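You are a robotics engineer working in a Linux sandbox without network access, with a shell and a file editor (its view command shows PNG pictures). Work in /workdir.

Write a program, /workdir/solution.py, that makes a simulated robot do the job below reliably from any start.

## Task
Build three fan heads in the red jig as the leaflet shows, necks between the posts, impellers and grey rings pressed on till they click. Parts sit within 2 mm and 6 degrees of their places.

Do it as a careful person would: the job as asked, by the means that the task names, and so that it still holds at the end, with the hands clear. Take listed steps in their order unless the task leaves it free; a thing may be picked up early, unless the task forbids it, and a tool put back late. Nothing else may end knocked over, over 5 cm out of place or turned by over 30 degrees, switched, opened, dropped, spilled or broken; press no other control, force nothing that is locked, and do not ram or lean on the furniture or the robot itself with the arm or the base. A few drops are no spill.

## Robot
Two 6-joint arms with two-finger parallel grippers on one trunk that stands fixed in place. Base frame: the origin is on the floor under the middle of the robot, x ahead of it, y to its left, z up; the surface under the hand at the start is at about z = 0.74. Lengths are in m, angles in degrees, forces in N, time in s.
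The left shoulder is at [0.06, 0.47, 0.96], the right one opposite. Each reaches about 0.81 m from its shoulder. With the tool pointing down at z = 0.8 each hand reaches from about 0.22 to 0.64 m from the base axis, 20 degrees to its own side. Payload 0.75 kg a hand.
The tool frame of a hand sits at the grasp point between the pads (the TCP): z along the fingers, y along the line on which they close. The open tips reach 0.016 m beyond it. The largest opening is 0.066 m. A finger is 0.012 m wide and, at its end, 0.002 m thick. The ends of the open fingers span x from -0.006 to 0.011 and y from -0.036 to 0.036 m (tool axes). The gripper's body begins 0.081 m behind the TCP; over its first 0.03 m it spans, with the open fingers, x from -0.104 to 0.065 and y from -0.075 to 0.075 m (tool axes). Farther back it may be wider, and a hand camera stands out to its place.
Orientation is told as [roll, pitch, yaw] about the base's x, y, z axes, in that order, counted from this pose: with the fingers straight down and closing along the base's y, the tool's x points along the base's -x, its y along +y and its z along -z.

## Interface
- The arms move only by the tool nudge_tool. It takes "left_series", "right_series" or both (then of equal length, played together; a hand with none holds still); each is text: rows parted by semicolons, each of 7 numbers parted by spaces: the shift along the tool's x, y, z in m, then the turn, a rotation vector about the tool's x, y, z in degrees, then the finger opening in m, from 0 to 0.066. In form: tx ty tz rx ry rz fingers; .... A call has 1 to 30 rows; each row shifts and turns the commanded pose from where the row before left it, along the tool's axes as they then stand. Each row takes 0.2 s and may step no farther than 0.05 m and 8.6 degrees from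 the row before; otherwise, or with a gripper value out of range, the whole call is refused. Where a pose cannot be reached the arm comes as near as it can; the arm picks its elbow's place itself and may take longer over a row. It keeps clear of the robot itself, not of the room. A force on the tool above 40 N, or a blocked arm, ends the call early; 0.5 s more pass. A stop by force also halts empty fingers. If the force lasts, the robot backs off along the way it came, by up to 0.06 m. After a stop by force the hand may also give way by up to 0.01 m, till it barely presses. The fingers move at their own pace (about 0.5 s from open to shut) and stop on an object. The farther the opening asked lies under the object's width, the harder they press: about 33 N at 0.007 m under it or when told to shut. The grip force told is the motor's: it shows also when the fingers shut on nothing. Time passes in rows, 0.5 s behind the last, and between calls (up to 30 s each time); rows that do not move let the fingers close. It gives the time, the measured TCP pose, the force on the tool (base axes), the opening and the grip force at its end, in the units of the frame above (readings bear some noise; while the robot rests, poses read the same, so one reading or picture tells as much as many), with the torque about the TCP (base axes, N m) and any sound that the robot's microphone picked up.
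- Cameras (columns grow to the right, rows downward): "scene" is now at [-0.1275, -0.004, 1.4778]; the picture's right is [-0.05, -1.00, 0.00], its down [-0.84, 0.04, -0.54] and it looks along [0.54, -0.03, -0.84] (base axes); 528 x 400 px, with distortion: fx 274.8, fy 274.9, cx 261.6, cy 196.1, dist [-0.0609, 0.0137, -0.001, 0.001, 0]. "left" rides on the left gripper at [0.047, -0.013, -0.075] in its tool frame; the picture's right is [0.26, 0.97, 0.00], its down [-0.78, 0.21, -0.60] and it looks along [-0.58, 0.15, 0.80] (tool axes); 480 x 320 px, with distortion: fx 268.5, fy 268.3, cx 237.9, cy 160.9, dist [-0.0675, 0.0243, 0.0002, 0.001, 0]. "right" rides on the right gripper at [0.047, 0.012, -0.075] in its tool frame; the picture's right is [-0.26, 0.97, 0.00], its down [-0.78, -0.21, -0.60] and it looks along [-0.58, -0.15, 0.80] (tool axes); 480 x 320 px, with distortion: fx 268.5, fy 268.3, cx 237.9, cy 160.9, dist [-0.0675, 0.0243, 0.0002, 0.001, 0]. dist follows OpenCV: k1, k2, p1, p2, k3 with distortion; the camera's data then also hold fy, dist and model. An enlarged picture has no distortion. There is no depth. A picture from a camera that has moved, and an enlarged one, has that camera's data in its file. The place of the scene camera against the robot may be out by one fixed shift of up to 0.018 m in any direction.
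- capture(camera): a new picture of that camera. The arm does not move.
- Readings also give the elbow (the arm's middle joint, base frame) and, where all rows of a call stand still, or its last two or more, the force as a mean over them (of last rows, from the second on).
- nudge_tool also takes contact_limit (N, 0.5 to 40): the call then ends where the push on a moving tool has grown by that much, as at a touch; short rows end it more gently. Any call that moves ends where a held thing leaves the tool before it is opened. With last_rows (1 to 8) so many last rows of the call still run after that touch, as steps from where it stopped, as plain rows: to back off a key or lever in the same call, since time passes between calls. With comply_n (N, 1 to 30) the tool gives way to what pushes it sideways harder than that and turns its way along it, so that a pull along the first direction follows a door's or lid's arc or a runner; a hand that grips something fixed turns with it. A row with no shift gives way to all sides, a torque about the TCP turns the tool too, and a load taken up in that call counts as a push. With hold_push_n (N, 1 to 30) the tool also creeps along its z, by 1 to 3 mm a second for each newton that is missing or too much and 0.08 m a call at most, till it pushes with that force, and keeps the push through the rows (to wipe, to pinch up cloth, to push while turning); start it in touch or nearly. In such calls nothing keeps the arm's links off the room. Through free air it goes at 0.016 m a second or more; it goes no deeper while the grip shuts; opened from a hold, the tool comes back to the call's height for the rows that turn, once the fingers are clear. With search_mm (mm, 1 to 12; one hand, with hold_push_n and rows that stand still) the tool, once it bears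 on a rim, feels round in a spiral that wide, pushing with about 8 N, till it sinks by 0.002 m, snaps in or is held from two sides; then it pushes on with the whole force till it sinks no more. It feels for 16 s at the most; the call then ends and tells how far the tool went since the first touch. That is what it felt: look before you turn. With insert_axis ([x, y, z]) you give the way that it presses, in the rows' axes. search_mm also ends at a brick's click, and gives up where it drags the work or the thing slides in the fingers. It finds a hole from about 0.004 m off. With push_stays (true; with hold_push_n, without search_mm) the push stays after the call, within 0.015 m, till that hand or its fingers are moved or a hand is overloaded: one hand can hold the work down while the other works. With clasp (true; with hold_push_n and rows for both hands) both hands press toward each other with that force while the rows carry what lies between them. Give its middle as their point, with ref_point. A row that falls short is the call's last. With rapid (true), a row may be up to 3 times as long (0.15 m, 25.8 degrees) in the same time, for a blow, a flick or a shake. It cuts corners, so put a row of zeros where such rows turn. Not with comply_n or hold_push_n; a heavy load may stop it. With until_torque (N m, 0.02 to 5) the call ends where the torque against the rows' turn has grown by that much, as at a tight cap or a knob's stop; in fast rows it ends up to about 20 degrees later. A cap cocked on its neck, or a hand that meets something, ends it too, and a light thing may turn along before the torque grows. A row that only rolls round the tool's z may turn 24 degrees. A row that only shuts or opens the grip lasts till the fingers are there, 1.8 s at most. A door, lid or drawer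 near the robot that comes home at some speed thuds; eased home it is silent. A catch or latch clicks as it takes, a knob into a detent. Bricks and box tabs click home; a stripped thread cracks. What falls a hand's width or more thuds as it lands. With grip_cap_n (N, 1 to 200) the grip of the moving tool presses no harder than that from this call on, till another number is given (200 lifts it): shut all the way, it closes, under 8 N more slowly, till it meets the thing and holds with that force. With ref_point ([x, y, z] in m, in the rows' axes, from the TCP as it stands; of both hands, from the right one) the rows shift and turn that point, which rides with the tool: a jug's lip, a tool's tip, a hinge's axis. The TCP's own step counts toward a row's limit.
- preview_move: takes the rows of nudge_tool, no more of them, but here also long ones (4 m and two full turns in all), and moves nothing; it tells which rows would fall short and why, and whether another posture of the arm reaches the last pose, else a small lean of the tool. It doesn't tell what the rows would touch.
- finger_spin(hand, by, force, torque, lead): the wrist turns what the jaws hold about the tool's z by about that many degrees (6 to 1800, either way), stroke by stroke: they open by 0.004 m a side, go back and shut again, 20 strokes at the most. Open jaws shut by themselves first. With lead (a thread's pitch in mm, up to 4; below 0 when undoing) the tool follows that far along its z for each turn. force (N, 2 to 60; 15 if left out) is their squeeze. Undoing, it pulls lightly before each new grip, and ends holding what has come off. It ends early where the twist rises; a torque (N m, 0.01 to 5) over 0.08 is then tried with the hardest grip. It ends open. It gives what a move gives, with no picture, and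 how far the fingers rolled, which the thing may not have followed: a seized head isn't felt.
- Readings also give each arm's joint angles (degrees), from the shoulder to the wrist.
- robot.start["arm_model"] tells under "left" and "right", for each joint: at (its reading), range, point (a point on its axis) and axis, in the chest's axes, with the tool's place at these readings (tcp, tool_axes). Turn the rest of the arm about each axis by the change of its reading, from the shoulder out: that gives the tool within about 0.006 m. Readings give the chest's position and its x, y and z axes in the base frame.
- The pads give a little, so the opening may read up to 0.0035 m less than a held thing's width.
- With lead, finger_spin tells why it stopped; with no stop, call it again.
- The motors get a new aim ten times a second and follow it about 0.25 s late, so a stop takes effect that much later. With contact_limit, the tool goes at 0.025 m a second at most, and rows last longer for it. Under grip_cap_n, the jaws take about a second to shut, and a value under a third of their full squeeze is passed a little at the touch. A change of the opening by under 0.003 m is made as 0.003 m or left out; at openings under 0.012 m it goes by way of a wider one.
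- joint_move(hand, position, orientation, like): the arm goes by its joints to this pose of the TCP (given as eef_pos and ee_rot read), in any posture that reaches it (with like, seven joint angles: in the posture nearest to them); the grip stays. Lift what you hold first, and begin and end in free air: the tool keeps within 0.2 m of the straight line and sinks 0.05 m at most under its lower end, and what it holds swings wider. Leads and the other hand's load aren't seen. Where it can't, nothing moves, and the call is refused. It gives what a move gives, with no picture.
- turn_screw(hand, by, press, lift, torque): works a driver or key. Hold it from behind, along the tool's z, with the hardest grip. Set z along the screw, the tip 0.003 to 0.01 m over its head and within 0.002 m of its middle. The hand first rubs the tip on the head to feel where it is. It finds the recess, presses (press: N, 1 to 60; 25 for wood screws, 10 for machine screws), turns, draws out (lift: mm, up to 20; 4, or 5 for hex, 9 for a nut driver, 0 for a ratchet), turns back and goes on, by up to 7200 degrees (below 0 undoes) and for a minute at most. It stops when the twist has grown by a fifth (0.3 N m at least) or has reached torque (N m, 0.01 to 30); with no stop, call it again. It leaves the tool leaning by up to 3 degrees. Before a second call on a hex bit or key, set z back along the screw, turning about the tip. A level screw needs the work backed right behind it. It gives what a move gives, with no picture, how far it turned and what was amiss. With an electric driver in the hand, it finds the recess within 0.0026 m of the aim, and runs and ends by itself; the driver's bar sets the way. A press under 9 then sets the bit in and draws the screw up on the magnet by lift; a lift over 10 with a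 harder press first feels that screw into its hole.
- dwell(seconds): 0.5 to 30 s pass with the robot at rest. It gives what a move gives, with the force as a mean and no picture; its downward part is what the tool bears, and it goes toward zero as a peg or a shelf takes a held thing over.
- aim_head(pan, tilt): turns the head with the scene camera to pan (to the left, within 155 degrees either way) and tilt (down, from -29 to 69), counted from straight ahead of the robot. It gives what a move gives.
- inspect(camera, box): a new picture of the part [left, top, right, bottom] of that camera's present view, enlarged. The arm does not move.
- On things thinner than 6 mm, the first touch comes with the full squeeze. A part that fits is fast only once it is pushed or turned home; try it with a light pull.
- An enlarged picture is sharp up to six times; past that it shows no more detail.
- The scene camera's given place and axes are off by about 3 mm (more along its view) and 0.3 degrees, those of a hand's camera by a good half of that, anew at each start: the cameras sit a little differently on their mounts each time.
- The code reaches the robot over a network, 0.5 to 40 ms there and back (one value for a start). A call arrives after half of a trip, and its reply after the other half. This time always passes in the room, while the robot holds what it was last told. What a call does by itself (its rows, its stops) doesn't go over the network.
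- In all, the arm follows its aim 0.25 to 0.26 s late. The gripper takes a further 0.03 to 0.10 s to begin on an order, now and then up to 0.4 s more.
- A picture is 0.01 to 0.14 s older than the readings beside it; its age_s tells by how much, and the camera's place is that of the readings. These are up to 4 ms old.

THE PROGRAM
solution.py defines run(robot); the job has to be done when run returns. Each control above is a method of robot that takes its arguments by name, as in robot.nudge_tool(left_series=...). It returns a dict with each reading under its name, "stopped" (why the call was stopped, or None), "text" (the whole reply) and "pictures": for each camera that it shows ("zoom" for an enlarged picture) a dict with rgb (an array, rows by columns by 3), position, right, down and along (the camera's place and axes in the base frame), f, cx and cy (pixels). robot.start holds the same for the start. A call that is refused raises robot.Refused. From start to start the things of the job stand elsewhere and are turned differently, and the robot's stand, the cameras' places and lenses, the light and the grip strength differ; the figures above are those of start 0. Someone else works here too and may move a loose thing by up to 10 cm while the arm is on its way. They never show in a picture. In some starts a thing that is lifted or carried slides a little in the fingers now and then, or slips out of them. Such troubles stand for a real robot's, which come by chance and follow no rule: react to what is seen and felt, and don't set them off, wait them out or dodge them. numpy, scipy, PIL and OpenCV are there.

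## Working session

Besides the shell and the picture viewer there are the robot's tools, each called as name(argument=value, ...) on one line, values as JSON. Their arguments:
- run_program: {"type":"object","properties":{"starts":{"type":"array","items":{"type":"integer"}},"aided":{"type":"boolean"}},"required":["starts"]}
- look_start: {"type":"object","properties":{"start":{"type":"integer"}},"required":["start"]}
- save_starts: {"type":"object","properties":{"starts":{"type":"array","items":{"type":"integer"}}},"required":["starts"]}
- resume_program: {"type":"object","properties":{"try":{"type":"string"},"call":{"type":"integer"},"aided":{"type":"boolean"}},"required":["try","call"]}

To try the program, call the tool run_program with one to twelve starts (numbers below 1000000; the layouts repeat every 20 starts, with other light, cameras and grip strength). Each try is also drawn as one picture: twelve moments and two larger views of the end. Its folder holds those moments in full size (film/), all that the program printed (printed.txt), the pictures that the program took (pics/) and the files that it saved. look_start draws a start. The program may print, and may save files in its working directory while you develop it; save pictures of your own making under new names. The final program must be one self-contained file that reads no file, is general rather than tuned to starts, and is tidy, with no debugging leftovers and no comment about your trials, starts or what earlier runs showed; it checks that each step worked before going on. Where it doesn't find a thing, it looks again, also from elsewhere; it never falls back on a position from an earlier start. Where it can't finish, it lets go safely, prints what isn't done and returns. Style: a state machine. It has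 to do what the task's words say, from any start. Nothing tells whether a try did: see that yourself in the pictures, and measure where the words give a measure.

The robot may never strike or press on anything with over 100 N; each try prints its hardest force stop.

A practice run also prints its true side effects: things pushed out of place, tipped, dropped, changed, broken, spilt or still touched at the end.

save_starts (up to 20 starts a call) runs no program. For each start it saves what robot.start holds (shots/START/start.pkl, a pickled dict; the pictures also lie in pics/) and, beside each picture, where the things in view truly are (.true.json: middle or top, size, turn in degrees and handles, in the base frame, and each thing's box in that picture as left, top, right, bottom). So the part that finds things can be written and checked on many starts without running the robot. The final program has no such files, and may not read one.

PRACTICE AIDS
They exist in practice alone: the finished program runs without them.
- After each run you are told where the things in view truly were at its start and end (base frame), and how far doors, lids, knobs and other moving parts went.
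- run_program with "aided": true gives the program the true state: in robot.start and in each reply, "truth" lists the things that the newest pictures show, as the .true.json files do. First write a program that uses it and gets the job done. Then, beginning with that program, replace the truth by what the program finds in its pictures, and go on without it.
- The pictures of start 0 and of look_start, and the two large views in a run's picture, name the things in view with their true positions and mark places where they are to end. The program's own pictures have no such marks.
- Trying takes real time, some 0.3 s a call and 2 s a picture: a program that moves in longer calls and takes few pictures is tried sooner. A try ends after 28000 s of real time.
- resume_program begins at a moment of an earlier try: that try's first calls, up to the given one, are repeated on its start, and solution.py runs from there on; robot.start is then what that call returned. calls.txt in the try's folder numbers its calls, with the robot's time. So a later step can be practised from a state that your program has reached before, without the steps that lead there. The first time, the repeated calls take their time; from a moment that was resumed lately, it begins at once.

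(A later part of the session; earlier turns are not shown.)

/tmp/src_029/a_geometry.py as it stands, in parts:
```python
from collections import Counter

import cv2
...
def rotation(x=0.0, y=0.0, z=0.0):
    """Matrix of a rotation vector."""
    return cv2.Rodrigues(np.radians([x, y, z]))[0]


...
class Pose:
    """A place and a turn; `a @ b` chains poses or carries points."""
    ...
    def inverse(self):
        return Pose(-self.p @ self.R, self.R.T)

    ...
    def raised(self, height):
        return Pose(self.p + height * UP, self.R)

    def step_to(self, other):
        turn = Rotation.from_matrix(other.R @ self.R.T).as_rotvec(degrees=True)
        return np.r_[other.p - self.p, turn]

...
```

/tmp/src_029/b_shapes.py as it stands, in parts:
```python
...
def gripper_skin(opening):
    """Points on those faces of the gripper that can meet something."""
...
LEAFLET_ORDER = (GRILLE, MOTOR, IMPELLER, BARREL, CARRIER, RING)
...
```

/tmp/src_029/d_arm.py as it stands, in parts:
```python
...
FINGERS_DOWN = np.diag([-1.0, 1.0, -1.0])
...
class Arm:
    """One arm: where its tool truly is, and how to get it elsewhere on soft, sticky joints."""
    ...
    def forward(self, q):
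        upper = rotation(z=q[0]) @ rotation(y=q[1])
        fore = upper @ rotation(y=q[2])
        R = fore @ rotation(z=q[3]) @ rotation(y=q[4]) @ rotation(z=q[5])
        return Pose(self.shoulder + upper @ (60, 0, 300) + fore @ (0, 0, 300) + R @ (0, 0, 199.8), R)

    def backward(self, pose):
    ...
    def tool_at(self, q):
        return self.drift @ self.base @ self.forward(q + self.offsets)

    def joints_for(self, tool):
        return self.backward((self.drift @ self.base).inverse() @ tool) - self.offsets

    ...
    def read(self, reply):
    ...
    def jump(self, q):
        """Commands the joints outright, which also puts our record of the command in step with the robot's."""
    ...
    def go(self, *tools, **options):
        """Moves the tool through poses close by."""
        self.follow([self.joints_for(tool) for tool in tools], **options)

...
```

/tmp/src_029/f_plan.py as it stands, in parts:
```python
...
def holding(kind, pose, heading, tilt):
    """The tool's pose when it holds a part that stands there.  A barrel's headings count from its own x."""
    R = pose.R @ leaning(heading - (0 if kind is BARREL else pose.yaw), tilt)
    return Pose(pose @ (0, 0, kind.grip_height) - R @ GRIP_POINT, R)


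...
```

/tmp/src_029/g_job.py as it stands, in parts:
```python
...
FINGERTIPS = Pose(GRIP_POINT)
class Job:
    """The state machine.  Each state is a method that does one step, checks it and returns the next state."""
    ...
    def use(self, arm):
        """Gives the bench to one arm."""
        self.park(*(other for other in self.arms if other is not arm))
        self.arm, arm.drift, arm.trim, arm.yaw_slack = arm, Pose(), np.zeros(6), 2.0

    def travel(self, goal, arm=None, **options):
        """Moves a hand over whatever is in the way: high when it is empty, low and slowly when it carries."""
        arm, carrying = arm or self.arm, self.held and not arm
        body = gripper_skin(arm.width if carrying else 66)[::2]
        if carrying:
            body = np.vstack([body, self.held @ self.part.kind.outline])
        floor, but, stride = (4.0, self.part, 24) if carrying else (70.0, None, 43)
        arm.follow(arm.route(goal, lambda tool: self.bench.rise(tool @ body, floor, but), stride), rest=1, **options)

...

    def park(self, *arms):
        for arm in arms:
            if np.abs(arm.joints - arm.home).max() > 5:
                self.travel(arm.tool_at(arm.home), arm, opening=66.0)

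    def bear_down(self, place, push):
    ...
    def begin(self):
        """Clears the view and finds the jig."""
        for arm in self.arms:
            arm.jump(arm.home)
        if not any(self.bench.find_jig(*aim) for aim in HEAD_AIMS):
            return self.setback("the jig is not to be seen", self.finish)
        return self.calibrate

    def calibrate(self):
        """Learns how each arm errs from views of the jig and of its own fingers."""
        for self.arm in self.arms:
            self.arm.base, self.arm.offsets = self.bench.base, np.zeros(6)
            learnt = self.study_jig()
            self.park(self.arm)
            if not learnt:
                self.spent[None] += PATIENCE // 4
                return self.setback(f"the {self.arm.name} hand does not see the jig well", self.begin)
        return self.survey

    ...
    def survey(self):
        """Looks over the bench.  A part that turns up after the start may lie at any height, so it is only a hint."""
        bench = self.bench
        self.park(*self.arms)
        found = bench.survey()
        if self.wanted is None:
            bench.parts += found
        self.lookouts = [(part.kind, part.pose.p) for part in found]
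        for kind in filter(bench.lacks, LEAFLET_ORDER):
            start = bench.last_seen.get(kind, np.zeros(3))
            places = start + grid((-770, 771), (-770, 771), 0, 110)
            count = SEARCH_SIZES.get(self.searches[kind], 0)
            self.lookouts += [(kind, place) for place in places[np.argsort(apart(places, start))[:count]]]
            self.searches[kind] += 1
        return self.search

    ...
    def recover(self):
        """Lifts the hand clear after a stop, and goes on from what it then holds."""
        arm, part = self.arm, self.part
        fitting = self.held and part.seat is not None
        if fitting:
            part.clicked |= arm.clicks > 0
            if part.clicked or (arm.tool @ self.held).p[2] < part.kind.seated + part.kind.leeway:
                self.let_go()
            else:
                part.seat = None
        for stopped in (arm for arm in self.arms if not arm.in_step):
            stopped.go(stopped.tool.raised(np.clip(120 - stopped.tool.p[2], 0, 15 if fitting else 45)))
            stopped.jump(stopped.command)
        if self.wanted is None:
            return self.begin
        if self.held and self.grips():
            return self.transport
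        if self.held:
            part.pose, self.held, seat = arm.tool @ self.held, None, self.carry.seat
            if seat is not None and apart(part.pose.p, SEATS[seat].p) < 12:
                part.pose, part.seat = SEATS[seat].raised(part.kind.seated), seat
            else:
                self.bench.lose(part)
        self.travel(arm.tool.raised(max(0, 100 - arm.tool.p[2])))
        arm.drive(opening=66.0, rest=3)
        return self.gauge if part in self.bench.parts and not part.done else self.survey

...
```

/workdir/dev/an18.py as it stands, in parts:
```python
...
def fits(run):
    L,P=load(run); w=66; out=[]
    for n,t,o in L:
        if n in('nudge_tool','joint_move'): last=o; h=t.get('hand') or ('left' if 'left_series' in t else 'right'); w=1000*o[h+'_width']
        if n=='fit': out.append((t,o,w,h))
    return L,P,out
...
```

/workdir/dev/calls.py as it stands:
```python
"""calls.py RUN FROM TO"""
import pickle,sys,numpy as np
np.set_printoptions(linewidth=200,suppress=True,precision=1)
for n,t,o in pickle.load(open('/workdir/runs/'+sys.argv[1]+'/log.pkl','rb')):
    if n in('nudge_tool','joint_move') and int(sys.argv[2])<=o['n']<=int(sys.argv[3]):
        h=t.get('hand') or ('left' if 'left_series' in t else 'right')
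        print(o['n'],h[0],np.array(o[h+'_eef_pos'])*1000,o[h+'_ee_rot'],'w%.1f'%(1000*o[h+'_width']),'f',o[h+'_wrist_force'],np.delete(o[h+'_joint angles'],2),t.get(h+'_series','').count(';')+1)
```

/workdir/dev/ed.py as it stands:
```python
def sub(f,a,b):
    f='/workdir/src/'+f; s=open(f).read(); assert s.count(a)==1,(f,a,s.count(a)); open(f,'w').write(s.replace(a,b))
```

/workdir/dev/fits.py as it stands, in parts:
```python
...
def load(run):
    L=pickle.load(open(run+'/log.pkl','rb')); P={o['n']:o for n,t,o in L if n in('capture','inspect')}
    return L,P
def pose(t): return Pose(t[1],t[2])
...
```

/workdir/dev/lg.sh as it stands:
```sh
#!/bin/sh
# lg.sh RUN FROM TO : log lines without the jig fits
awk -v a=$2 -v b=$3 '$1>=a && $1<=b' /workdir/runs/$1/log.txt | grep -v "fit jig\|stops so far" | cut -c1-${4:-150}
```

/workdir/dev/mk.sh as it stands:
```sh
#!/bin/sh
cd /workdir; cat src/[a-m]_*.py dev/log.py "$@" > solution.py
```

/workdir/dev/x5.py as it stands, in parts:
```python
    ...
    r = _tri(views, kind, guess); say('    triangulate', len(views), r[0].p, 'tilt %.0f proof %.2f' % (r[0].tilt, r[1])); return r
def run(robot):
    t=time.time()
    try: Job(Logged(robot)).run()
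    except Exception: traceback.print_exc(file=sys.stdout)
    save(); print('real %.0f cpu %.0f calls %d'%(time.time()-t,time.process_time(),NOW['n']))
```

run_program(starts=[60,59,61,62,63])

```text
start 60: the program ran to its end; ended at 1052 s after 814 calls; force stops 0; side effects: none; picture: runs/029_start60/film.png
truly, at the start (base frame, m): rear grille middle [0.57, 0.167, 0.752], turned -80.0 degrees; small motor middle [0.528, -0.301, 0.758], turned 22.0 degrees; head barrel middle [0.481, 0.169, 0.762], turned -97.0 degrees; circuit board carrier middle [0.679, -0.333, 0.752], turned 156.0 degrees; rear grille middle [0.572, 0.261, 0.752], turned -57.0 degrees; small motor middle [0.508, -0.388, 0.758], turned 31.0 degrees; head barrel middle [0.481, 0.259, 0.762], turned -91.0 degrees; circuit board carrier middle [0.66, -0.42, 0.752], turned -26.0 degrees; rear grille middle [0.571, 0.349, 0.752], turned 111.0 degrees; small motor middle [0.489, -0.479, 0.758], turned -77.0 degrees; head barrel middle [0.48, 0.347, 0.762], turned -85.0 degrees; circuit board carrier middle [0.64, -0.506, 0.752], turned -79.0 degrees; black impeller middle [0.594, -0.317, 0.752], turned 83.0 degrees; grey front ring middle [0.656, 0.172, 0.75], turned -120.0 degrees; black impeller middle [0.58, -0.405, 0.752], turned 151.0 degrees; grey front ring middle [0.655, 0.258, 0.75], turned -95.0 degrees
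truly, at the end (base frame, m): head barrel middle [0.583, 0.035, 0.78], turned -91.0 degrees; circuit board carrier middle [0.594, 0.035, 0.801], turned -136.0 degrees; head barrel middle [0.583, -0.061, 0.78], turned -91.0 degrees; circuit board carrier middle [0.593, -0.061, 0.801], turned 17.0 degrees; rear grille middle [0.593, -0.155, 0.758], turned 26.0 degrees; small motor middle [0.593, -0.155, 0.767], turned -62.0 degrees; head barrel middle [0.583, -0.155, 0.78], turned -90.0 degrees; circuit board carrier middle [0.594, -0.155, 0.801], turned -36.0 degrees; grey front ring middle [0.593, 0.035, 0.804], turned -125.0 degrees; grey front ring middle [0.594, -0.061, 0.804], turned -166.0 degrees; grey front ring middle [0.594, -0.155, 0.804], turned 105.0 degrees; cable box middle [0.448, 0.722, 0.75], turned -82.0 degrees; motor tray middle [0.587, -0.405, 0.745], turned -101.0 degrees; housing tray middle [0.562, 0.259, 0.745], turned -90.0 degrees; spare cell box middle [0.539, 0.718, 0.752], turned -96.0 degrees
All three fan heads are built.
real 967 cpu 126 calls 814

start 59: the program ran to its end; ended at 1333 s after 1016 calls; force stops 0; side effects: none; picture: runs/029_start59/film.png
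truly, at the start (base frame, m): rear grille middle [0.579, 0.246, 0.752], turned -97.0 degrees; small motor middle [0.549, -0.285, 0.758], turned 37.0 degrees; head barrel middle [0.495, 0.274, 0.762], turned -114.0 degrees; circuit board carrier middle [0.704, -0.277, 0.752], turned 171.0 degrees; rear grille middle [0.609, 0.335, 0.752], turned -75.0 degrees; small motor middle [0.553, -0.374, 0.758], turned 46.0 degrees; head barrel middle [0.522, 0.36, 0.762], turned -109.0 degrees; circuit board carrier middle [0.708, -0.366, 0.752], turned -11.0 degrees; rear grille middle [0.634, 0.419, 0.752], turned 94.0 degrees; small motor middle [0.558, -0.466, 0.758], turned -62.0 degrees; head barrel middle [0.547, 0.444, 0.762], turned -103.0 degrees; circuit board carrier middle [0.711, -0.454, 0.752], turned -64.0 degrees; black impeller middle [0.617, -0.284, 0.752], turned 98.0 degrees; grey front ring middle [0.663, 0.224, 0.75], turned -137.0 degrees; black impeller middle [0.626, -0.372, 0.752], turned 166.0 degrees; grey front ring middle [0.688, 0.307, 0.75], turned -113.0 degrees
truly, at the end (base frame, m): head barrel middle [0.582, 0.085, 0.78], turned -90.0 degrees; circuit board carrier middle [0.593, 0.086, 0.801], turned -128.0 degrees; head barrel middle [0.582, -0.011, 0.78], turned -91.0 degrees; circuit board carrier middle [0.593, -0.011, 0.801], turned 18.0 degrees; head barrel middle [0.583, -0.105, 0.78], turned -90.0 degrees; circuit board carrier middle [0.594, -0.105, 0.801], turned -32.0 degrees; grey front ring middle [0.593, 0.085, 0.804], turned -151.0 degrees; grey front ring middle [0.593, -0.011, 0.804], turned -143.0 degrees; grey front ring middle [0.594, -0.105, 0.804], turned 51.0 degrees; housing tray middle [0.599, 0.335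, 0.745], turned -107.0 degrees; motor tray middle [0.633, -0.371, 0.745], turned -87.0 degrees
barrel, head 2: [475] a move was cut short: stopped in row 2 (left hand): the held thing left the tool; the commanded pose is now the measured one
barrel, head 3: [618] the arm does not settle
circuit board carrier, head 1: [673] the fingers do not get round it
circuit board carrier, head 1: [705] the fingers do not get round it
circuit board carrier, head 1: [741] the fingers do not get round it
circuit board carrier, head 1: [778] the fingers do not get round it
circuit board carrier, head 1: [779] a move was cut short: a pose was out of reach
All three fan heads are built.
real 1152 cpu 154 calls 1016

start 61: the program ran to its end; ended at 1012 s after 796 calls; force stops 0; side effects: none; picture: runs/029_start61/film.png
truly, at the start (base frame, m): rear grille middle [0.562, 0.202, 0.752], turned -76.0 degrees; small motor middle [0.447, -0.299, 0.758], turned 38.0 degrees; head barrel middle [0.473, 0.198, 0.762], turned -92.0 degrees; circuit board carrier middle [0.601, -0.286, 0.752], turned 172.0 degrees; rear grille middle [0.557, 0.296, 0.752], turned -53.0 degrees; small motor middle [0.453, -0.388, 0.758], turned 47.0 degrees; head barrel middle [0.467, 0.287, 0.762], turned -87.0 degrees; circuit board carrier middle [0.608, -0.376, 0.752], turned -9.0 degrees; rear grille middle [0.549, 0.383, 0.752], turned 115.0 degrees; small motor middle [0.46, -0.48, 0.758], turned -60.0 degrees; head barrel middle [0.459, 0.374, 0.762], turned -81.0 degrees; circuit board carrier middle [0.612, -0.464, 0.752], turned -63.0 degrees; black impeller middle [0.515, -0.296, 0.752], turned 99.0 degrees; grey front ring middle [0.648, 0.213, 0.75], turned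 -116.0 degrees; black impeller middle [0.526, -0.384, 0.752], turned 167.0 degrees; grey front ring middle [0.641, 0.299, 0.75], turned -91.0 degrees
truly, at the end (base frame, m): head barrel middle [0.532, 0.035, 0.78], turned -89.0 degrees; circuit board carrier middle [0.543, 0.036, 0.801], turned -161.0 degrees; head barrel middle [0.532, -0.059, 0.78], turned -89.0 degrees; circuit board carrier middle [0.543, -0.058, 0.801], turned 11.0 degrees; head barrel middle [0.532, -0.156, 0.78], turned -91.0 degrees; circuit board carrier middle [0.543, -0.156, 0.801], turned -35.0 degrees; grey front ring middle [0.543, 0.035, 0.804], turned -130.0 degrees; grey front ring middle [0.543, -0.059, 0.804], turned -123.0 degrees; grey front ring middle [0.543, -0.156, 0.804], turned 105.0 degrees; motor tray middle [0.533, -0.382, 0.745], turned -85.0 degrees; cable box middle [0.398, 0.722, 0.75], turned -82.0 degrees; spare cell box middle [0.489, 0.718, 0.752], turned -96.0 degrees; housing tray middle [0.548, 0.293, 0.745], turned -85.0 degrees; wrist strap box middle [0.58, 0.719, 0.749], turned -88.0 degrees
barrel, head 2: [477] it is not where it was
All three fan heads are built.
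real 946 cpu 132 calls 796

start 62: the program ran to its end; ended at 1017 s after 727 calls; force stops 0; side effects: none; picture: runs/029_start62/film.png
truly, at the start (base frame, m): rear grille middle [0.5, 0.26, 0.752], turned -99.0 degrees; small motor middle [0.469, -0.235, 0.758], turned 32.0 degrees; head barrel middle [0.417, 0.292, 0.762], turned -116.0 degrees; circuit board carrier middle [0.624, -0.238, 0.752], turned 166.0 degrees; rear grille middle [0.534, 0.348, 0.752], turned -77.0 degrees; small motor middle [0.466, -0.324, 0.758], turned 41.0 degrees; head barrel middle [0.447, 0.376, 0.762], turned -111.0 degrees; circuit board carrier middle [0.621, -0.328, 0.752], turned -15.0 degrees; rear grille middle [0.562, 0.431, 0.752], turned 92.0 degrees; small motor middle [0.464, -0.416, 0.758], turned -66.0 degrees; head barrel middle [0.475, 0.459, 0.762], turned -105.0 degrees; circuit board carrier middle [0.616, -0.416, 0.752], turned -68.0 degrees; black impeller middle [0.537, -0.239, 0.752], turned 93.0 degrees; grey front ring middle [0.584, 0.236, 0.75], turned -139.0 degrees; black impeller middle [0.539, -0.328, 0.752], turned 162.0 degrees; grey front ring middle [0.611, 0.318, 0.75], turned -115.0 degrees
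truly, at the end (base frame, m): head barrel middle [0.532, 0.085, 0.78], turned -90.0 degrees; circuit board carrier middle [0.543, 0.084, 0.801], turned -151.0 degrees; head barrel middle [0.533, -0.011, 0.78], turned -91.0 degrees; circuit board carrier middle [0.544, -0.011, 0.801], turned 14.0 degrees; rear grille middle [0.543, -0.105, 0.758], turned -12.0 degrees; small motor middle [0.543, -0.105, 0.767], turned -49.0 degrees; head barrel middle [0.533, -0.105, 0.78], turned -89.0 degrees; circuit board carrier middle [0.544, -0.104, 0.801], turned -32.0 degrees; grey front ring middle [0.542, 0.084, 0.804], turned -178.0 degrees; grey front ring middle [0.544, -0.011, 0.804], turned -139.0 degrees; grey front ring middle [0.544, -0.105, 0.804], turned 72.0 degrees; housing tray middle [0.523, 0.349, 0.745], turned -109.0 degrees; motor tray middle [0.546, -0.327, 0.745], turned -91.0 degrees; cable box middle [0.398, 0.772, 0.75], turned -82.0 degrees
All three fan heads are built.
real 945 cpu 121 calls 727

start 63: the program ran to its end; ended at 1051 s after 820 calls; force stops 0; side effects: none; picture: runs/029_start63/film.png
truly, at the start (base frame, m): rear grille middle [0.505, 0.213, 0.752], turned -77.0 degrees; small motor middle [0.389, -0.286, 0.758], turned 44.0 degrees; head barrel middle [0.417, 0.211, 0.762], turned -94.0 degrees; circuit board carrier middle [0.542, -0.258, 0.752], turned 178.0 degrees; rear grille middle [0.504, 0.307, 0.752], turned -55.0 degrees; small motor middle [0.404, -0.374, 0.758], turned 53.0 degrees; head barrel middle [0.413, 0.3, 0.762], turned -89.0 degrees; circuit board carrier middle [0.557, -0.346, 0.752], turned -3.0 degrees; rear grille middle [0.498, 0.395, 0.752], turned 114.0 degrees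; small motor middle [0.421, -0.465, 0.758], turned -54.0 degrees; head barrel middle [0.407, 0.388, 0.762], turned -83.0 degrees; circuit board carrier middle [0.571, -0.433, 0.752], turned -57.0 degrees; black impeller middle [0.457, -0.276, 0.752], turned 105.0 degrees; grey front ring middle [0.592, 0.222, 0.75], turned -117.0 degrees; black impeller middle [0.477, -0.363, 0.752], turned 173.0 degrees; grey front ring middle [0.587, 0.308, 0.75], turned -93.0 degrees
truly, at the end (base frame, m): head barrel middle [0.533, 0.085, 0.78], turned -89.0 degrees; circuit board carrier middle [0.543, 0.085, 0.801], turned -131.0 degrees; head barrel middle [0.533, -0.011, 0.78], turned -90.0 degrees; circuit board carrier middle [0.544, -0.011, 0.801], turned 22.0 degrees; rear grille middle [0.543, -0.105, 0.758], turned 18.0 degrees; small motor middle [0.544, -0.105, 0.767], turned -38.0 degrees; head barrel middle [0.532, -0.104, 0.78], turned -90.0 degrees; circuit board carrier middle [0.544, -0.105, 0.801], turned -42.0 degrees; grey front ring middle [0.544, 0.085, 0.804], turned -121.0 degrees; grey front ring middle [0.544, -0.011, 0.804], turned -125.0 degrees; grey front ring middle [0.543, -0.104, 0.804], turned 94.0 degrees; motor tray middle [0.484, -0.36, 0.745], turned -79.0 degrees; housing tray middle [0.494, 0.304, 0.745], turned -87.0 degrees; cable box middle [0.398, 0.772, 0.75], turned -82.0 degrees
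rear grille, head 2: [73] it is not where it was
All three fan heads are built.
real 975 cpu 132 calls 820
```

```bash
cd /workdir; sh dev/lg.sh 029_start59 650 812 170 | grep -v "fit circuit" | head -70; python3 dev/calls.py 029_start59 654 675
```

```text
 673   846 ### SETBACK the fingers do not get round it
 673   846 GAUGE
 681   869     triangulate 3 [ 111.2 -266.6   -4.5] tilt 0 proof 0.98
 681   869    POSE gauge circuit board carrier [ 111.2 -266.6   -4.5] tilt 0 yaw -1 True None False
 681   869 SEARCH
 681   869 APPROACH right circuit board carrier [ 111.2 -266.6   -4.5] seat None t30 h4/40 c6
 685   891 GRASP
 705   905 ### SETBACK the fingers do not get round it
 705   905 GAUGE
 713   929     triangulate 3 [ 111.9 -265.9   -4.8] tilt 0 proof 0.98
 713   929    POSE gauge circuit board carrier [ 111.9 -265.9   -4.8] tilt 0 yaw 2 True None False
 713   929 SEARCH
 713   929 APPROACH right circuit board carrier [ 111.9 -265.9   -4.8] seat None t30 h4/40 c6
 717   950 GRASP
 741   968 ### SETBACK the fingers do not get round it
 741   968 GAUGE
 749   991     triangulate 3 [ 114.5 -265.3   -4.4] tilt 0 proof 0.99
 749   991    POSE gauge circuit board carrier [ 114.5 -265.3   -4.4] tilt 0 yaw 3 True None False
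 749   991 SEARCH
 749   991 APPROACH right circuit board carrier [ 114.5 -265.3   -4.4] seat None t30 h4/40 c7
 753  1013 GRASP
 778  1031 ### SETBACK the fingers do not get round it
 778  1031 GAUGE
 779  1033   !! nudge_tool None ['right hand out of reach, approached as far as the arm can: row 2 (row 2: joint 2 at its end (1 is at the shoulder); short by 0.007 m and
 779  1033 ### SETBACK a move was cut short: a pose was out of reach
 779  1033 RECOVER
 783  1037 GAUGE
 791  1060     triangulate 3 [ 114.5 -265.5   -3.9] tilt 1 proof 1.00
 791  1060    POSE gauge circuit board carrier [ 114.5 -265.5   -3.9] tilt 0 yaw 7 True None False
 791  1060 SEARCH
 791  1060 APPROACH right circuit board carrier [ 114.5 -265.5   -3.9] seat None t30 h4/40 c7
 795  1082 GRASP
 811  1093 LIFT w 31.3 e [-1.2 -0.5  1.4 -0.2  0.3 -0.3]
654 r [ 699.3 -277.9  780.7] [1.6, 26.5, -177.3] w42.8 f [-19.8, -7.9, 3.6] [  19.4   63.2   42.7  -11.8   49.6 -157.2] 1
655 r [ 701.3 -277.2  781.7] [1.4, 27.1, -177.5] w42.8 f [14.1, 5.2, -3.3] [  19.4   63.2   42.7  -12.    48.9 -156.9] 1
656 r [ 701.5 -277.7  782.1] [1.8, 27.2, -177.5] w42.8 f [14.5, 4.8, -2.9] [  19.5   63.2   42.8  -12.5   48.9 -156.5] 1
657 r [ 700.1 -278.1  768.7] [1.7, 27.1, -178.2] w42.8 f [-2.5, -2.4, 2.6] [  19.6   64.4   43.   -13.1   47.9 -155.2] 1
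658 r [ 700.  -276.9  769.3] [1.8, 27.3, -178.4] w42.8 f [11.6, 2.9, -5.7] [  19.7   64.4   43.   -13.4   47.8 -154.6] 1
659 r [ 700.5 -277.1  769.9] [1.7, 27.6, -178.7] w42.8 f [22.7, 9.1, -6.2] [  19.7   64.2   43.2  -13.7   47.5 -154.1] 1
660 r [ 701.2 -277.   771.8] [1.6, 27.7, -178.8] w42.8 f [21.9, 6.8, -4.9] [  19.7   64.    43.3  -13.7   47.4 -154.1] 1
661 r [ 700.6 -278.1  772. ] [2.0, 27.7, -178.5] w42.8 f [22.3, 7.9, -5.1] [  19.7   63.9   43.6  -14.    47.4 -154.1] 1
662 r [ 698.7 -279.4  771. ] [2.1, 27.2, -179.3] w42.8 f [-3.8, -1.7, -0.2] [  19.8   63.8   43.8  -14.3   47.9 -153.2] 1
663 r [ 700.4 -278.5  772.8] [1.6, 27.8, -179.8] w42.8 f [2.5, 0.5, -0.4] [  19.8   63.8   43.7  -14.4   47.5 -152.7] 1
664 r [ 700.9 -276.7  773.2] [1.9, 28.1, -179.2] w42.8 f [-1.7, -0.3, 1.9] [  20.    63.8   43.7  -14.8   47.3 -152.7] 1
665 r [ 700.5 -277.6  772.7] [2.0, 27.9, -179.6] w42.8 f [-8.0, -3.4, 1.6] [  20.    63.8   43.6  -14.9   47.6 -152.3] 1
666 r [ 700.1 -277.8  772.5] [2.0, 27.8, -179.8] w42.8 f [-12.6, -5.4, 2.0] [  20.    63.8   43.6  -15.    47.8 -152.1] 1
667 r [ 700.7 -277.1  772.9] [1.8, 28.1, -179.9] w42.8 f [11.8, 2.6, 0.1] [  20.    63.8   43.7  -15.    47.3 -152. ] 1
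668 r [ 700.6 -277.   772.7] [1.8, 28.1, -179.9] w42.8 f [4.0, 1.5, -0.1] [  20.    63.8   43.7  -15.    47.3 -152. ] 1
669 r [ 700.3 -277.1  772.1] [1.8, 28.1, -179.9] w42.8 f [10.2, 4.3, -0.3] [  20.    63.8   43.9  -15.    47.2 -152. ] 1
670 r [ 700.2 -277.1  771.9] [1.8, 28.1, -179.8] w42.8 f [10.2, 3.7, -0.9] [  20.    63.8   43.9  -15.    47.2 -152. ] 1
671 r [ 700.2 -277.1  771.8] [1.8, 28.1, -179.8] w42.8 f [1.0, 0.6, 0.2] [  20.    63.8   43.9  -15.    47.2 -152. ] 1
672 r [ 699.3 -277.2  773.3] [1.9, 27.5, -180.0] w42.8 f [-20.6, -7.1, 3.0] [  20.    63.9   43.3  -14.6   48.3 -152.2] 1
673 r [ 701.6 -276.5  793.4] [1.9, 27.4, -180.0] w42.8 f [11.1, 4.1, -4.9] [  20.    62.7   41.5  -14.1   51.2 -153.1] 2
674 r [ 717.7 -278.2  861. ] [-24.6, -19.8, 74.8] w66.0 f [22.0, 6.7, -1.4] [ 15.4  57.4  40.3   3.9  51.3 -56.7] 30
675 r [ 731.8 -276.6  866.2] [40.9, -1.3, -54.3] w66.0 f [12.2, 2.7, 0.4] [12.  56.2 45.4 21.9 41.8 54.2] 30
```

View /workdir/runs/029_start59/film.png

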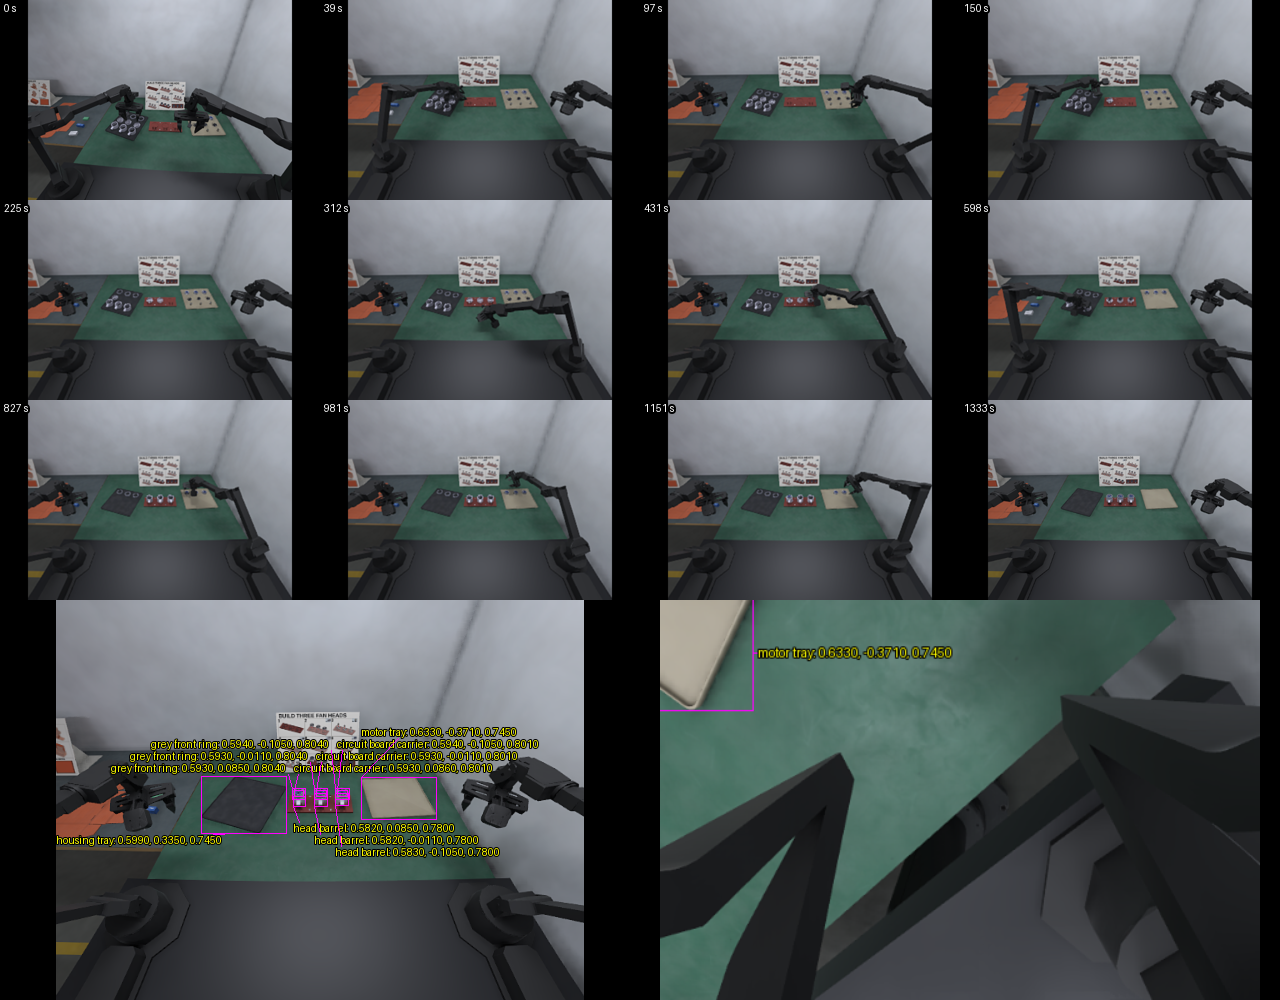

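```bash
cd /workdir && cat dev/calls.py; cat > dev/an36.py <<'EOF'
"""an36.py RUN n kind tilt heading count: errors of the fingertips in the steps after the grasp picture n, and the commands"""
exec(open('/workdir/dev/fits.py').read().split("if __name__")[0])
np.set_printoptions(linewidth=200, suppress=True, precision=2)
L,P=load('runs/'+sys.argv[1]); n=int(sys.argv[2]); kind=[K for K in LEAFLET_ORDER if sys.argv[3] in K.name][0]
o=[o for a,t,o in L if a=='fit' and t==kind.name and o['n']==n][-1]; name=list(P[n]['pictures'])[0]
class R: start=L[0][2]
arm=Arm(R,name); cmd=None; Q={}
for a,k,r in L[1:]:
    if a=='joint_move' and k['hand']==name: cmd=Pose(1000*np.array(k['position']),Rotation.from_euler('xyz',k['orientation'],degrees=True).as_matrix()@FINGERS_DOWN)
    if a=='nudge_tool' and name+'_series' in k:
        for row in k[name+'_series'].split(';'):
            v=np.array(row.split(),float); cmd=cmd@Pose(1000*v[:3],rotation(*v[3:6]))
        try: arm.read(r)
        except Stopped: pass
        Q[r['n']]=arm.joints.copy(),arm.backward(cmd),arm.force
tool=pose(o['others'][-1][1]); q=Q[max(k for k in Q if k<n)][0]; arm.base=tool@arm.forward(q).inverse()
goal=holding(kind,pose(o['pose']),int(sys.argv[5]),int(sys.argv[4]))@FINGERTIPS
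print('part',pose(o['pose']).p,'goal q',arm.joints_for(goal@FINGERTIPS.inverse()))
for k in range(n-1,n+int(sys.argv[6])):
    if k in Q:
        q,c,f=Q[k]; print(k,(arm.tool_at(q)@FINGERTIPS).step_to(goal).round(1),'q',q.round(1),'q-cmd',q-c)
EOF
sh dev/lg.sh 029_start59 640 655; python3 dev/an36.py 029_start59 $(awk '$1>=646 && $1<=656 && /fit circuit/ {n=$1} END{print n}' runs/029_start59/log.txt) carrier 30 4 22
```

```text
"""calls.py RUN FROM TO"""
import pickle,sys,numpy as np
np.set_printoptions(linewidth=200,suppress=True,precision=1)
for n,t,o in pickle.load(open('/workdir/runs/'+sys.argv[1]+'/log.pkl','rb')):
    if n in('nudge_tool','joint_move') and int(sys.argv[2])<=o['n']<=int(sys.argv[3]):
        h=t.get('hand') or ('left' if 'left_series' in t else 'right')
        print(o['n'],h[0],np.array(o[h+'_eef_pos'])*1000,o[h+'_ee_rot'],'w%.1f'%(1000*o[h+'_width']),'f',o[h+'_wrist_force'],np.delete(o[h+'_joint angles'],2),t.get(h+'_series','').count(';')+1)
 640   817     push 1 f [-4.4 -3.7  9.1]
 641   818     push 1 f [-4.3 -3.1  8.3]
 642   819     push 1 f [-3.9 -3.2  8.9]
 642   819 RELEASE
 645   823 VERIFY
 646   823       fit barrel 0.91/288 [-0.   0.1  0.2  0.5 -0.6  0.3]
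 646   823    SEATED barrel 2 True [ 0.8 -0.   0. ]
 646   823 APPROACH right circuit board carrier [ 112.7 -267.4   -6.1] seat None t30 h4/40 c6
 648   827       fit circuit board carrier 0.99/286 [-1.1  0.9  0.8  0.2 -0.  -0.9]
 648   827 GRASP
 650   828       fit circuit board carrier 0.94/260 [-0.5 -0.1  0.4 -0.   0.3  0.1]
part [ 111.12 -266.69   -4.86] goal q [  18.96   61.33   49.85  -11.47   41.69 -159.66]
649 [-3.2  0.3 -7.8 -0.3 -0.   0.4] q [  18.8   61.4   48.1  -11.    43.3 -159.8] q-cmd [-0.41  1.75 -1.74  0.59  1.2  -0.37]
651 [-0.7  1.7 -8.   0.2 -1.1  0.4] q [  18.8   61.5   47.5  -10.8   45.  -160.3] q-cmd [-0.43  3.18 -1.31  0.46  1.24 -0.41]
652 [ -5.4   1.3 -15.9  -0.2  -0.8   1.5] q [  18.8   62.    45.1  -10.9   46.6 -159.3] q-cmd [-0.59  1.97 -1.02  0.63  0.85 -0.67]
653 [ -2.2   0.8 -12.6   0.3  -2.    2.1] q [  19.1   62.7   43.8  -11.2   48.6 -158.7] q-cmd [-0.53  2.3  -1.91  0.68  1.65 -0.85]
654 [ -2.2  -0.5 -13.    0.3  -2.2   3.1] q [  19.4   63.1   42.9  -11.7   49.5 -157.2] q-cmd [-0.48  2.06 -1.29  0.69  0.95 -0.85]
655 [ -4.3  -1.2 -14.1   0.1  -1.6   3.2] q [  19.4   63.2   42.7  -11.9   49.  -156.9] q-cmd [-0.53  3.42 -2.15  0.94  1.28 -1.17]
656 [ -4.5  -0.6 -14.5   0.4  -1.5   3.4] q [  19.5   63.2   42.6  -12.5   49.1 -156.5] q-cmd [-0.49  3.58 -2.45  0.58  1.62 -0.96]
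657 [-3.4 -0.5 -1.1  0.3 -1.6  4. ] q [  19.6   64.3   43.1  -13.    47.8 -155.2] q-cmd [-0.51  1.94 -1.76  0.52  1.   -0.62]
658 [-3.3 -1.6 -1.7  0.4 -1.4  4.3] q [  19.7   64.2   43.2  -13.5   47.8 -154.5] q-cmd [-0.39  3.82 -2.23  0.45  1.5  -0.49]
659 [-3.9 -1.4 -2.4  0.3 -1.1  4.6] q [  19.8   64.1   43.5  -13.7   47.4 -154.1] q-cmd [-0.12  3.75 -2.05  0.51  1.21 -0.54]
660 [-4.6 -1.4 -4.3  0.2 -1.   4.6] q [  19.7   64.    43.2  -13.6   47.6 -154.1] q-cmd [-0.21  3.86 -2.59  0.76  1.7  -0.55]
661 [-4.  -0.3 -4.5  0.5 -1.   4.5] q [  19.7   63.8   43.7  -14.    47.5 -154.1] q-cmd [-0.27  3.58 -2.02  0.41  1.5  -0.52]
662 [-1.9  1.1 -3.3  0.6 -1.5  5.3] q [  19.8   63.7   43.8  -14.3   48.1 -153.1] q-cmd [-0.58  2.17 -0.94  0.52  0.91 -0.79]
663 [-3.7  0.2 -5.3  0.2 -0.9  5.6] q [  19.8   63.6   43.9  -14.3   47.5 -152.7] q-cmd [-0.63  2.05 -1.15  0.65  1.01 -0.64]
664 [-4.3 -1.5 -5.8  0.4 -0.6  5.2] q [  20.    63.7   43.8  -14.6   47.3 -152.8] q-cmd [-0.47  2.22 -1.6   0.41  1.13 -0.21]
665 [-3.9 -0.6 -5.2  0.5 -0.8  5.6] q [  20.    63.8   43.6  -14.8   47.7 -152.3] q-cmd [-0.24  2.28 -1.66  0.31  1.23 -0.62]
666 [-3.5 -0.4 -5.   0.5 -0.9  5.8] q [  20.    63.8   43.6  -14.9   47.8 -152.1] q-cmd [-0.44  2.19 -1.4   0.37  1.24 -0.78]
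667 [-4.1 -1.1 -5.4  0.3 -0.6  5.8] q [  20.    63.7   43.7  -14.9   47.4 -152. ] q-cmd [-0.42  2.12 -1.24  0.37  0.86 -0.75]
668 [-4.  -1.2 -5.2  0.3 -0.6  5.8] q [  20.    63.7   43.8  -15.    47.4 -151.9] q-cmd [-0.31  2.17 -1.39  0.37  0.82 -0.44]
669 [-3.7 -1.1 -4.6  0.3 -0.6  5.8] q [  20.    63.7   44.   -15.    47.2 -151.9] q-cmd [-0.29  2.13 -1.19  0.35  0.64 -0.39]
670 [-3.7 -1.1 -4.4  0.3 -0.6  5.7] q [  20.    63.6   44.1  -14.9   47.1 -152. ] q-cmd [-0.29  2.13 -1.19  0.39  0.56 -0.4 ]
671 [-3.7 -1.1 -4.3  0.3 -0.6  5.7] q [  20.    63.7   44.1  -15.    47.1 -152. ] q-cmd [-0.27  2.16 -1.27  0.36  0.56 -0.33]
```

```bash
cd /workdir && python3 - <<'EOF'
import pickle,numpy as np
np.set_printoptions(linewidth=200,suppress=True,precision=1)
for run,ns,h in (('029_start59',range(472,482),'right'),('028_start59',list(range(565,571))+list(range(604,608))+list(range(644,649))+list(range(685,690)),'left')):
    for n,t,o in pickle.load(open('runs/'+run+'/log.pkl','rb')):
        if n in('nudge_tool','joint_move') and o['n'] in ns: print(run,o['n'],n,np.array(o[h+'_eef_pos'])*1000,o[h+'_ee_rot'],(o['stopped'] or '')[:30])
EOF
```

```text
029_start59 472 nudge_tool [ 304.7 -470.7 1003.2] [-0.2, 10.4, 150.0] 
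029_start59 473 nudge_tool [ 304.7 -470.7 1003.2] [-0.2, 10.4, 150.0] 
029_start59 474 nudge_tool [ 304.7 -470.7 1003.2] [-0.2, 10.4, 150.0] 
029_start59 475 nudge_tool [ 304.7 -470.7 1003.3] [-0.2, 10.4, 150.0] stopped in row 2 (left hand): 
029_start59 476 nudge_tool [ 304.7 -470.7 1003.3] [-0.2, 10.4, 150.0] 
029_start59 477 joint_move [ 304.7 -470.7 1003.3] [-0.2, 10.4, 150.0] 
029_start59 478 nudge_tool [ 304.7 -470.7 1003.3] [-0.2, 10.4, 150.0] 
029_start59 479 nudge_tool [ 304.7 -470.7 1003.3] [-0.2, 10.4, 150.0] 
029_start59 480 nudge_tool [ 304.7 -470.7 1003.3] [-0.2, 10.4, 150.0] 
028_start59 565 nudge_tool [ 299.5  470.1 1000.9] [0.2, 10.3, -150.1] 
028_start59 566 nudge_tool [ 299.4  470.1 1000.8] [0.2, 10.3, -150.1] 
028_start59 567 nudge_tool [ 299.4  470.1 1000.8] [0.2, 10.3, -150.1] stopped in row 2 (right hand):
028_start59 568 nudge_tool [ 299.4  470.1 1000.7] [0.2, 10.3, -150.1] 
028_start59 569 joint_move [ 299.3  470.2 1000.7] [0.2, 10.3, -150.1] 
028_start59 570 nudge_tool [ 299.3  470.2 1000.7] [0.2, 10.3, -150.1] 
028_start59 605 nudge_tool [ 298.8  470.3 1000.6] [0.3, 10.4, -150.1] stopped in row 1 (right hand):
028_start59 606 nudge_tool [ 298.8  470.3 1000.6] [0.3, 10.4, -150.1] 
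028_start59 607 joint_move [ 298.8  470.3 1000.6] [0.3, 10.4, -150.1] 
028_start59 645 nudge_tool [ 298.8  470.3 1000.7] [0.3, 10.4, -150.1] stopped in row 9 (right hand):
028_start59 646 nudge_tool [ 298.8  470.3 1000.7] [0.3, 10.4, -150.1] 
028_start59 647 joint_move [ 298.8  470.3 1000.7] [0.3, 10.4, -150.1] 
028_start59 648 nudge_tool [ 298.8  470.3 1000.7] [0.3, 10.4, -150.1] 
028_start59 686 nudge_tool [ 298.8  470.3 1000.7] [0.3, 10.4, -150.2] stopped in row 8 (right hand):
028_start59 687 nudge_tool [ 298.8  470.3 1000.7] [0.3, 10.4, -150.2] 
028_start59 688 joint_move [ 298.8  470.3 1000.7] [0.3, 10.4, -150.2] 
028_start59 689 nudge_tool [ 298.8  470.3 1000.7] [0.3, 10.4, -150.2] 
```

```bash
cd /workdir && cat > dev/an37.py <<'EOF'
"""an37.py RUN: mean reading - command per block of calls, per arm"""
exec(open('/workdir/dev/fits.py').read().split("if __name__")[0])
np.set_printoptions(linewidth=200, suppress=True, precision=2)
L,P=load('runs/'+sys.argv[1])
class R: start=L[0][2]
for name in ('left','right'):
    arm=Arm(R,name); cmd=None; Q={}
    for a,k,r in L[1:]:
        if a=='joint_move' and k['hand']==name: cmd=Pose(1000*np.array(k['position']),Rotation.from_euler('xyz',k['orientation'],degrees=True).as_matrix()@FINGERS_DOWN)
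        if a=='nudge_tool' and name+'_series' in k:
            for row in k[name+'_series'].split(';'):
                v=np.array(row.split(),float); cmd=cmd@Pose(1000*v[:3],rotation(*v[3:6]))
            try: arm.read(r); Q.setdefault(r['n']//80*80,[]).append(arm.joints-arm.backward(cmd))
            except Stopped: print(name,'stop',r['n'])
    for k,v in Q.items():
        if len(v)>8: print(name,k,len(v),np.median(v,0))
EOF
python3 dev/an37.py 029_start59; python3 dev/an37.py 028_start59
```

```text
left stop 475
left 0 33 [ 0.04  0.74  0.3  -0.04  0.08  0.22]
left 80 25 [ 0.05  0.51  0.38  0.13  0.14 -0.05]
left 160 22 [ 0.09  0.37  0.64  0.05 -0.08  0.16]
left 320 20 [-0.01  0.37  0.71 -0.03  0.    0.19]
left 400 42 [ 0.17  0.19  0.93 -0.21 -0.01  0.21]
left 480 19 [-0.06  0.39  0.27 -0.17  0.15  0.19]
left 560 22 [-0.12  0.96  0.56 -0.02  0.16  0.09]
left 800 22 [0.08 0.36 0.32 0.07 0.21 0.06]
left 880 32 [-0.12  0.51  0.47  0.05 -0.19 -0.04]
left 960 23 [ 0.03  0.52  0.98  0.21 -0.1  -0.19]
right stop 779
right 0 10 [0.16 0.94 0.66 0.05 0.15 0.06]
right 80 37 [-0.12  0.42  0.9   0.08  0.06  0.13]
right 160 30 [-0.11  0.41  0.36 -0.    0.2  -0.05]
right 240 48 [ 0.02  0.39  0.79 -0.03  0.1   0.12]
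right 320 39 [ 0.    0.44  0.64  0.03 -0.02 -0.04]
right 400 19 [-0.12  1.18  0.65  0.14 -0.36 -0.01]
right 480 35 [-0.66  1.31 -0.59  0.48  0.34 -0.68]
right 560 43 [-0.58  1.6  -0.7   0.55  0.56 -0.72]
right 640 67 [-0.42  2.13 -1.38  0.41  1.16 -0.55]
right 720 68 [-0.37  2.39 -1.78  0.49  1.25 -0.63]
right 800 43 [ 0.07  0.35  0.63 -0.14  0.12  0.18]
right 880 24 [-0.    0.24  0.5  -0.11  0.09  0.14]
right 960 19 [-0.01  0.43  0.1  -0.11  0.13  0.04]
left 0 33 [0.03 0.85 0.44 0.15 0.09 0.05]
left 80 25 [ 0.07  0.48  0.67  0.16  0.08 -0.02]
left 160 13 [ 0.28  0.53  1.    0.15  0.09 -0.2 ]
left 240 13 [ 0.45  1.42  0.37 -0.13  0.06  0.44]
left 320 22 [ 0.22  0.65  0.53  0.12 -0.11  0.02]
left 400 15 [ 0.38  0.53  0.78 -0.17  0.1   0.09]
left 480 58 [ 0.16  0.52  0.3  -0.02  0.1   0.13]
left 720 24 [-0.08  1.01  1.13  0.26 -0.34 -0.32]
left 800 15 [-0.17  0.41  1.23  0.12 -0.29 -0.19]
left 880 41 [-0.11  0.39  1.04 -0.07 -0.26  0.23]
right stop 567
right stop 605
right stop 645
right stop 686
right 0 10 [0.12 1.04 0.56 0.09 0.04 0.03]
right 80 38 [0.02 1.13 0.21 0.06 0.05 0.14]
right 160 44 [-0.02  0.69  0.51 -0.07  0.21  0.19]
right 240 37 [ 0.02  0.64  0.43 -0.06  0.02 -0.01]
right 320 36 [-0.08  0.67  0.22 -0.    0.16 -0.01]
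right 400 45 [0.05 0.42 0.36 0.09 0.18 0.06]
right 560 42 [-0.01  0.59  0.59 -0.15  0.14  0.2 ]
right 640 42 [-0.02  0.88  0.58 -0.01  0.2  -0.05]
right 720 37 [-0.09  0.76  0.13 -0.04  0.21 -0.12]
right 800 45 [0.14 0.83 0.4  0.1  0.08 0.21]
right 880 17 [ 0.08  0.28  0.36  0.09  0.23 -0.15]
```

```bash
cd /workdir && python3 - <<'EOF'
exec(open('/workdir/dev/ed.py').read())
sub('g_job.py','''        """Gives the bench to one arm."""
        self.park(*(other for other in self.arms if other is not arm))
''','''        """Gives the bench to one arm.  Its command is set anew, since a stop of either arm resets both."""
        if arm is not self.arm:
            self.park()
            arm.jump(arm.home)
''')
sub('g_job.py','''    def travel(self, goal, arm=None, **options):
        """Moves a hand over whatever is in the way: high when it is empty, low and slowly when it carries."""
        arm, carrying = arm or self.arm, self.held and not arm
        body = gripper_skin(arm.width if carrying else 66)[::2]
        if carrying:
            body = np.vstack([body, self.held @ self.part.kind.outline])
        floor, but, stride = (4.0, self.part, 24) if carrying else (70.0, None, 43)
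''','''    def travel(self, goal, **options):
        """Moves the hand over whatever is in the way: high when it is empty, low and slowly when it carries."""
        arm = self.arm
        body = gripper_skin(arm.width if self.held else 66)[::2]
        if self.held:
            body = np.vstack([body, self.held @ self.part.kind.outline])
        floor, but, stride = (4.0, self.part, 24) if self.held else (70.0, None, 43)
''')
sub('g_job.py','''    def park(self, *arms):
        for arm in arms:
            if np.abs(arm.joints - arm.home).max() > 5:
                self.travel(arm.tool_at(arm.home), arm, opening=66.0)
''','''    def park(self):
        arm = self.arm
        if np.abs(arm.joints - arm.home).max() > 5:
            self.travel(arm.tool_at(arm.home), opening=66.0)
''')
sub('g_job.py','''        for arm in self.arms:
            arm.jump(arm.home)
        if not any''','''        for self.arm in self.arms:
            self.arm.jump(self.arm.home)
        if not any''')
sub('g_job.py','''            self.park(self.arm)
''','''            self.park()
''')
sub('g_job.py','''        for stopped in (arm for arm in self.arms if not arm.in_step):
            stopped.go(stopped.tool.raised(np.clip(120 - stopped.tool.p[2], 0, 15 if fitting else 45)))
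            stopped.jump(stopped.command)
''','''        if not arm.in_step:
            arm.go(arm.tool.raised(np.clip(120 - arm.tool.p[2], 0, 15 if fitting else 45)))
            arm.jump(arm.command)
''')
s=open('src/g_job.py').read().replace('self.park(*self.arms)','self.park()'); open('src/g_job.py','w').write(s)
EOF
grep -n "park\|in_step" src/*.py; cat dev/x6.py
```

```text
src/d_arm.py:37:        self.command, self.opening, self.in_step = self.joints.copy(), 66.0, False
src/d_arm.py:110:            self.command, self.trim, self.in_step = self.joints.copy(), np.zeros(6), False
src/d_arm.py:120:        self.command, self.in_step = q.copy(), True
src/g_job.py:104:            self.park()
src/g_job.py:129:    def park(self):
src/g_job.py:159:            self.park()
src/g_job.py:199:        self.park()
src/g_job.py:276:        self.park()
src/g_job.py:472:        if not arm.in_step:
src/g_job.py:500:        self.park()
# drop experiment: every part is let go once on the way
import random
RNG = random.Random(5); DROPPED = set()
_ga = Logged.__getattr__
def _getattr(s, n):
    f = _ga(s, n)
    if n != 'nudge_tool': return f
    def g(**k):
        job = NOW.get('job'); (key, series), = k.items(); rows = series.split(';')
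        if NOW.get('state') == 'transport' and job.wanted not in DROPPED and len(rows) > 6:
            DROPPED.add(job.wanted); i = RNG.randrange(1, len(rows) - 2)
            rows = rows[:i] + [' '.join(r.split()[:6] + ['%.4f' % (job.part.kind.opening / 1000)]) for r in rows[i:i + 2]]
            o = dict(f(**{key: ';'.join(rows)})); o['stopped'] = 'test drop'
            job.arm.opening = job.part.kind.opening
            say('DROP', job.part.kind.name, i, len(series.split(';')))
            return o
        return f(**k)
    return g
Logged.__getattr__ = _getattr
_init = Job.__init__
def _jinit(s, robot):
    _init(s, robot); NOW['job'] = s; RNG.seed(int(robot.start['left_eef_pos'][0] * 1e6) + 1)
Job.__init__ = _jinit
```

```bash
cd /workdir && python3 - <<'EOF'
exec(open('/workdir/dev/ed.py').read())
sub('g_job.py','''            self.park()
            arm.jump(arm.home)
        self.arm, arm.drift, arm.trim, arm.yaw_slack = arm, Pose(), np.zeros(6), 2.0
''','''            self.park()
            self.arm = arm
            arm.jump(arm.home)
        arm.drift, arm.trim, arm.yaw_slack = Pose(), np.zeros(6), 2.0
''')
sub('a_geometry.py','''from collections import Counter
''','''"""Builds three fan heads in the red jig, in the leaflet's order: rear grille, motor, impeller, barrel,
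circuit board carrier, grey ring.

Everything is found by laying edge models on the pictures.  The scene camera finds the jig and the parts,
and each arm then learns its own errors from views of the jig.  The hand's camera measures a part before it
is gripped, in the fingers, on its way into the seat and after it is let go.  A part that no one arm can
bring to its seat is stood on the mat and taken up anew.  A part that is not where it was is looked for.

Lengths are in millimetres, angles in degrees and forces in newtons.
"""
from collections import Counter
''')
open('src/z_run.py','w').write('''

def run(robot):
    Job(robot).run()
''')
open('dev/final.sh','w').write('#!/bin/sh\ncd /workdir; cat src/[a-m]_*.py src/z_run.py > solution.py\n')
EOF
sh dev/mk.sh dev/x5.py && python3 -c "import ast;ast.parse(open('solution.py').read())" && cp -r src /tmp/src_030
```

```text
(no output)
```

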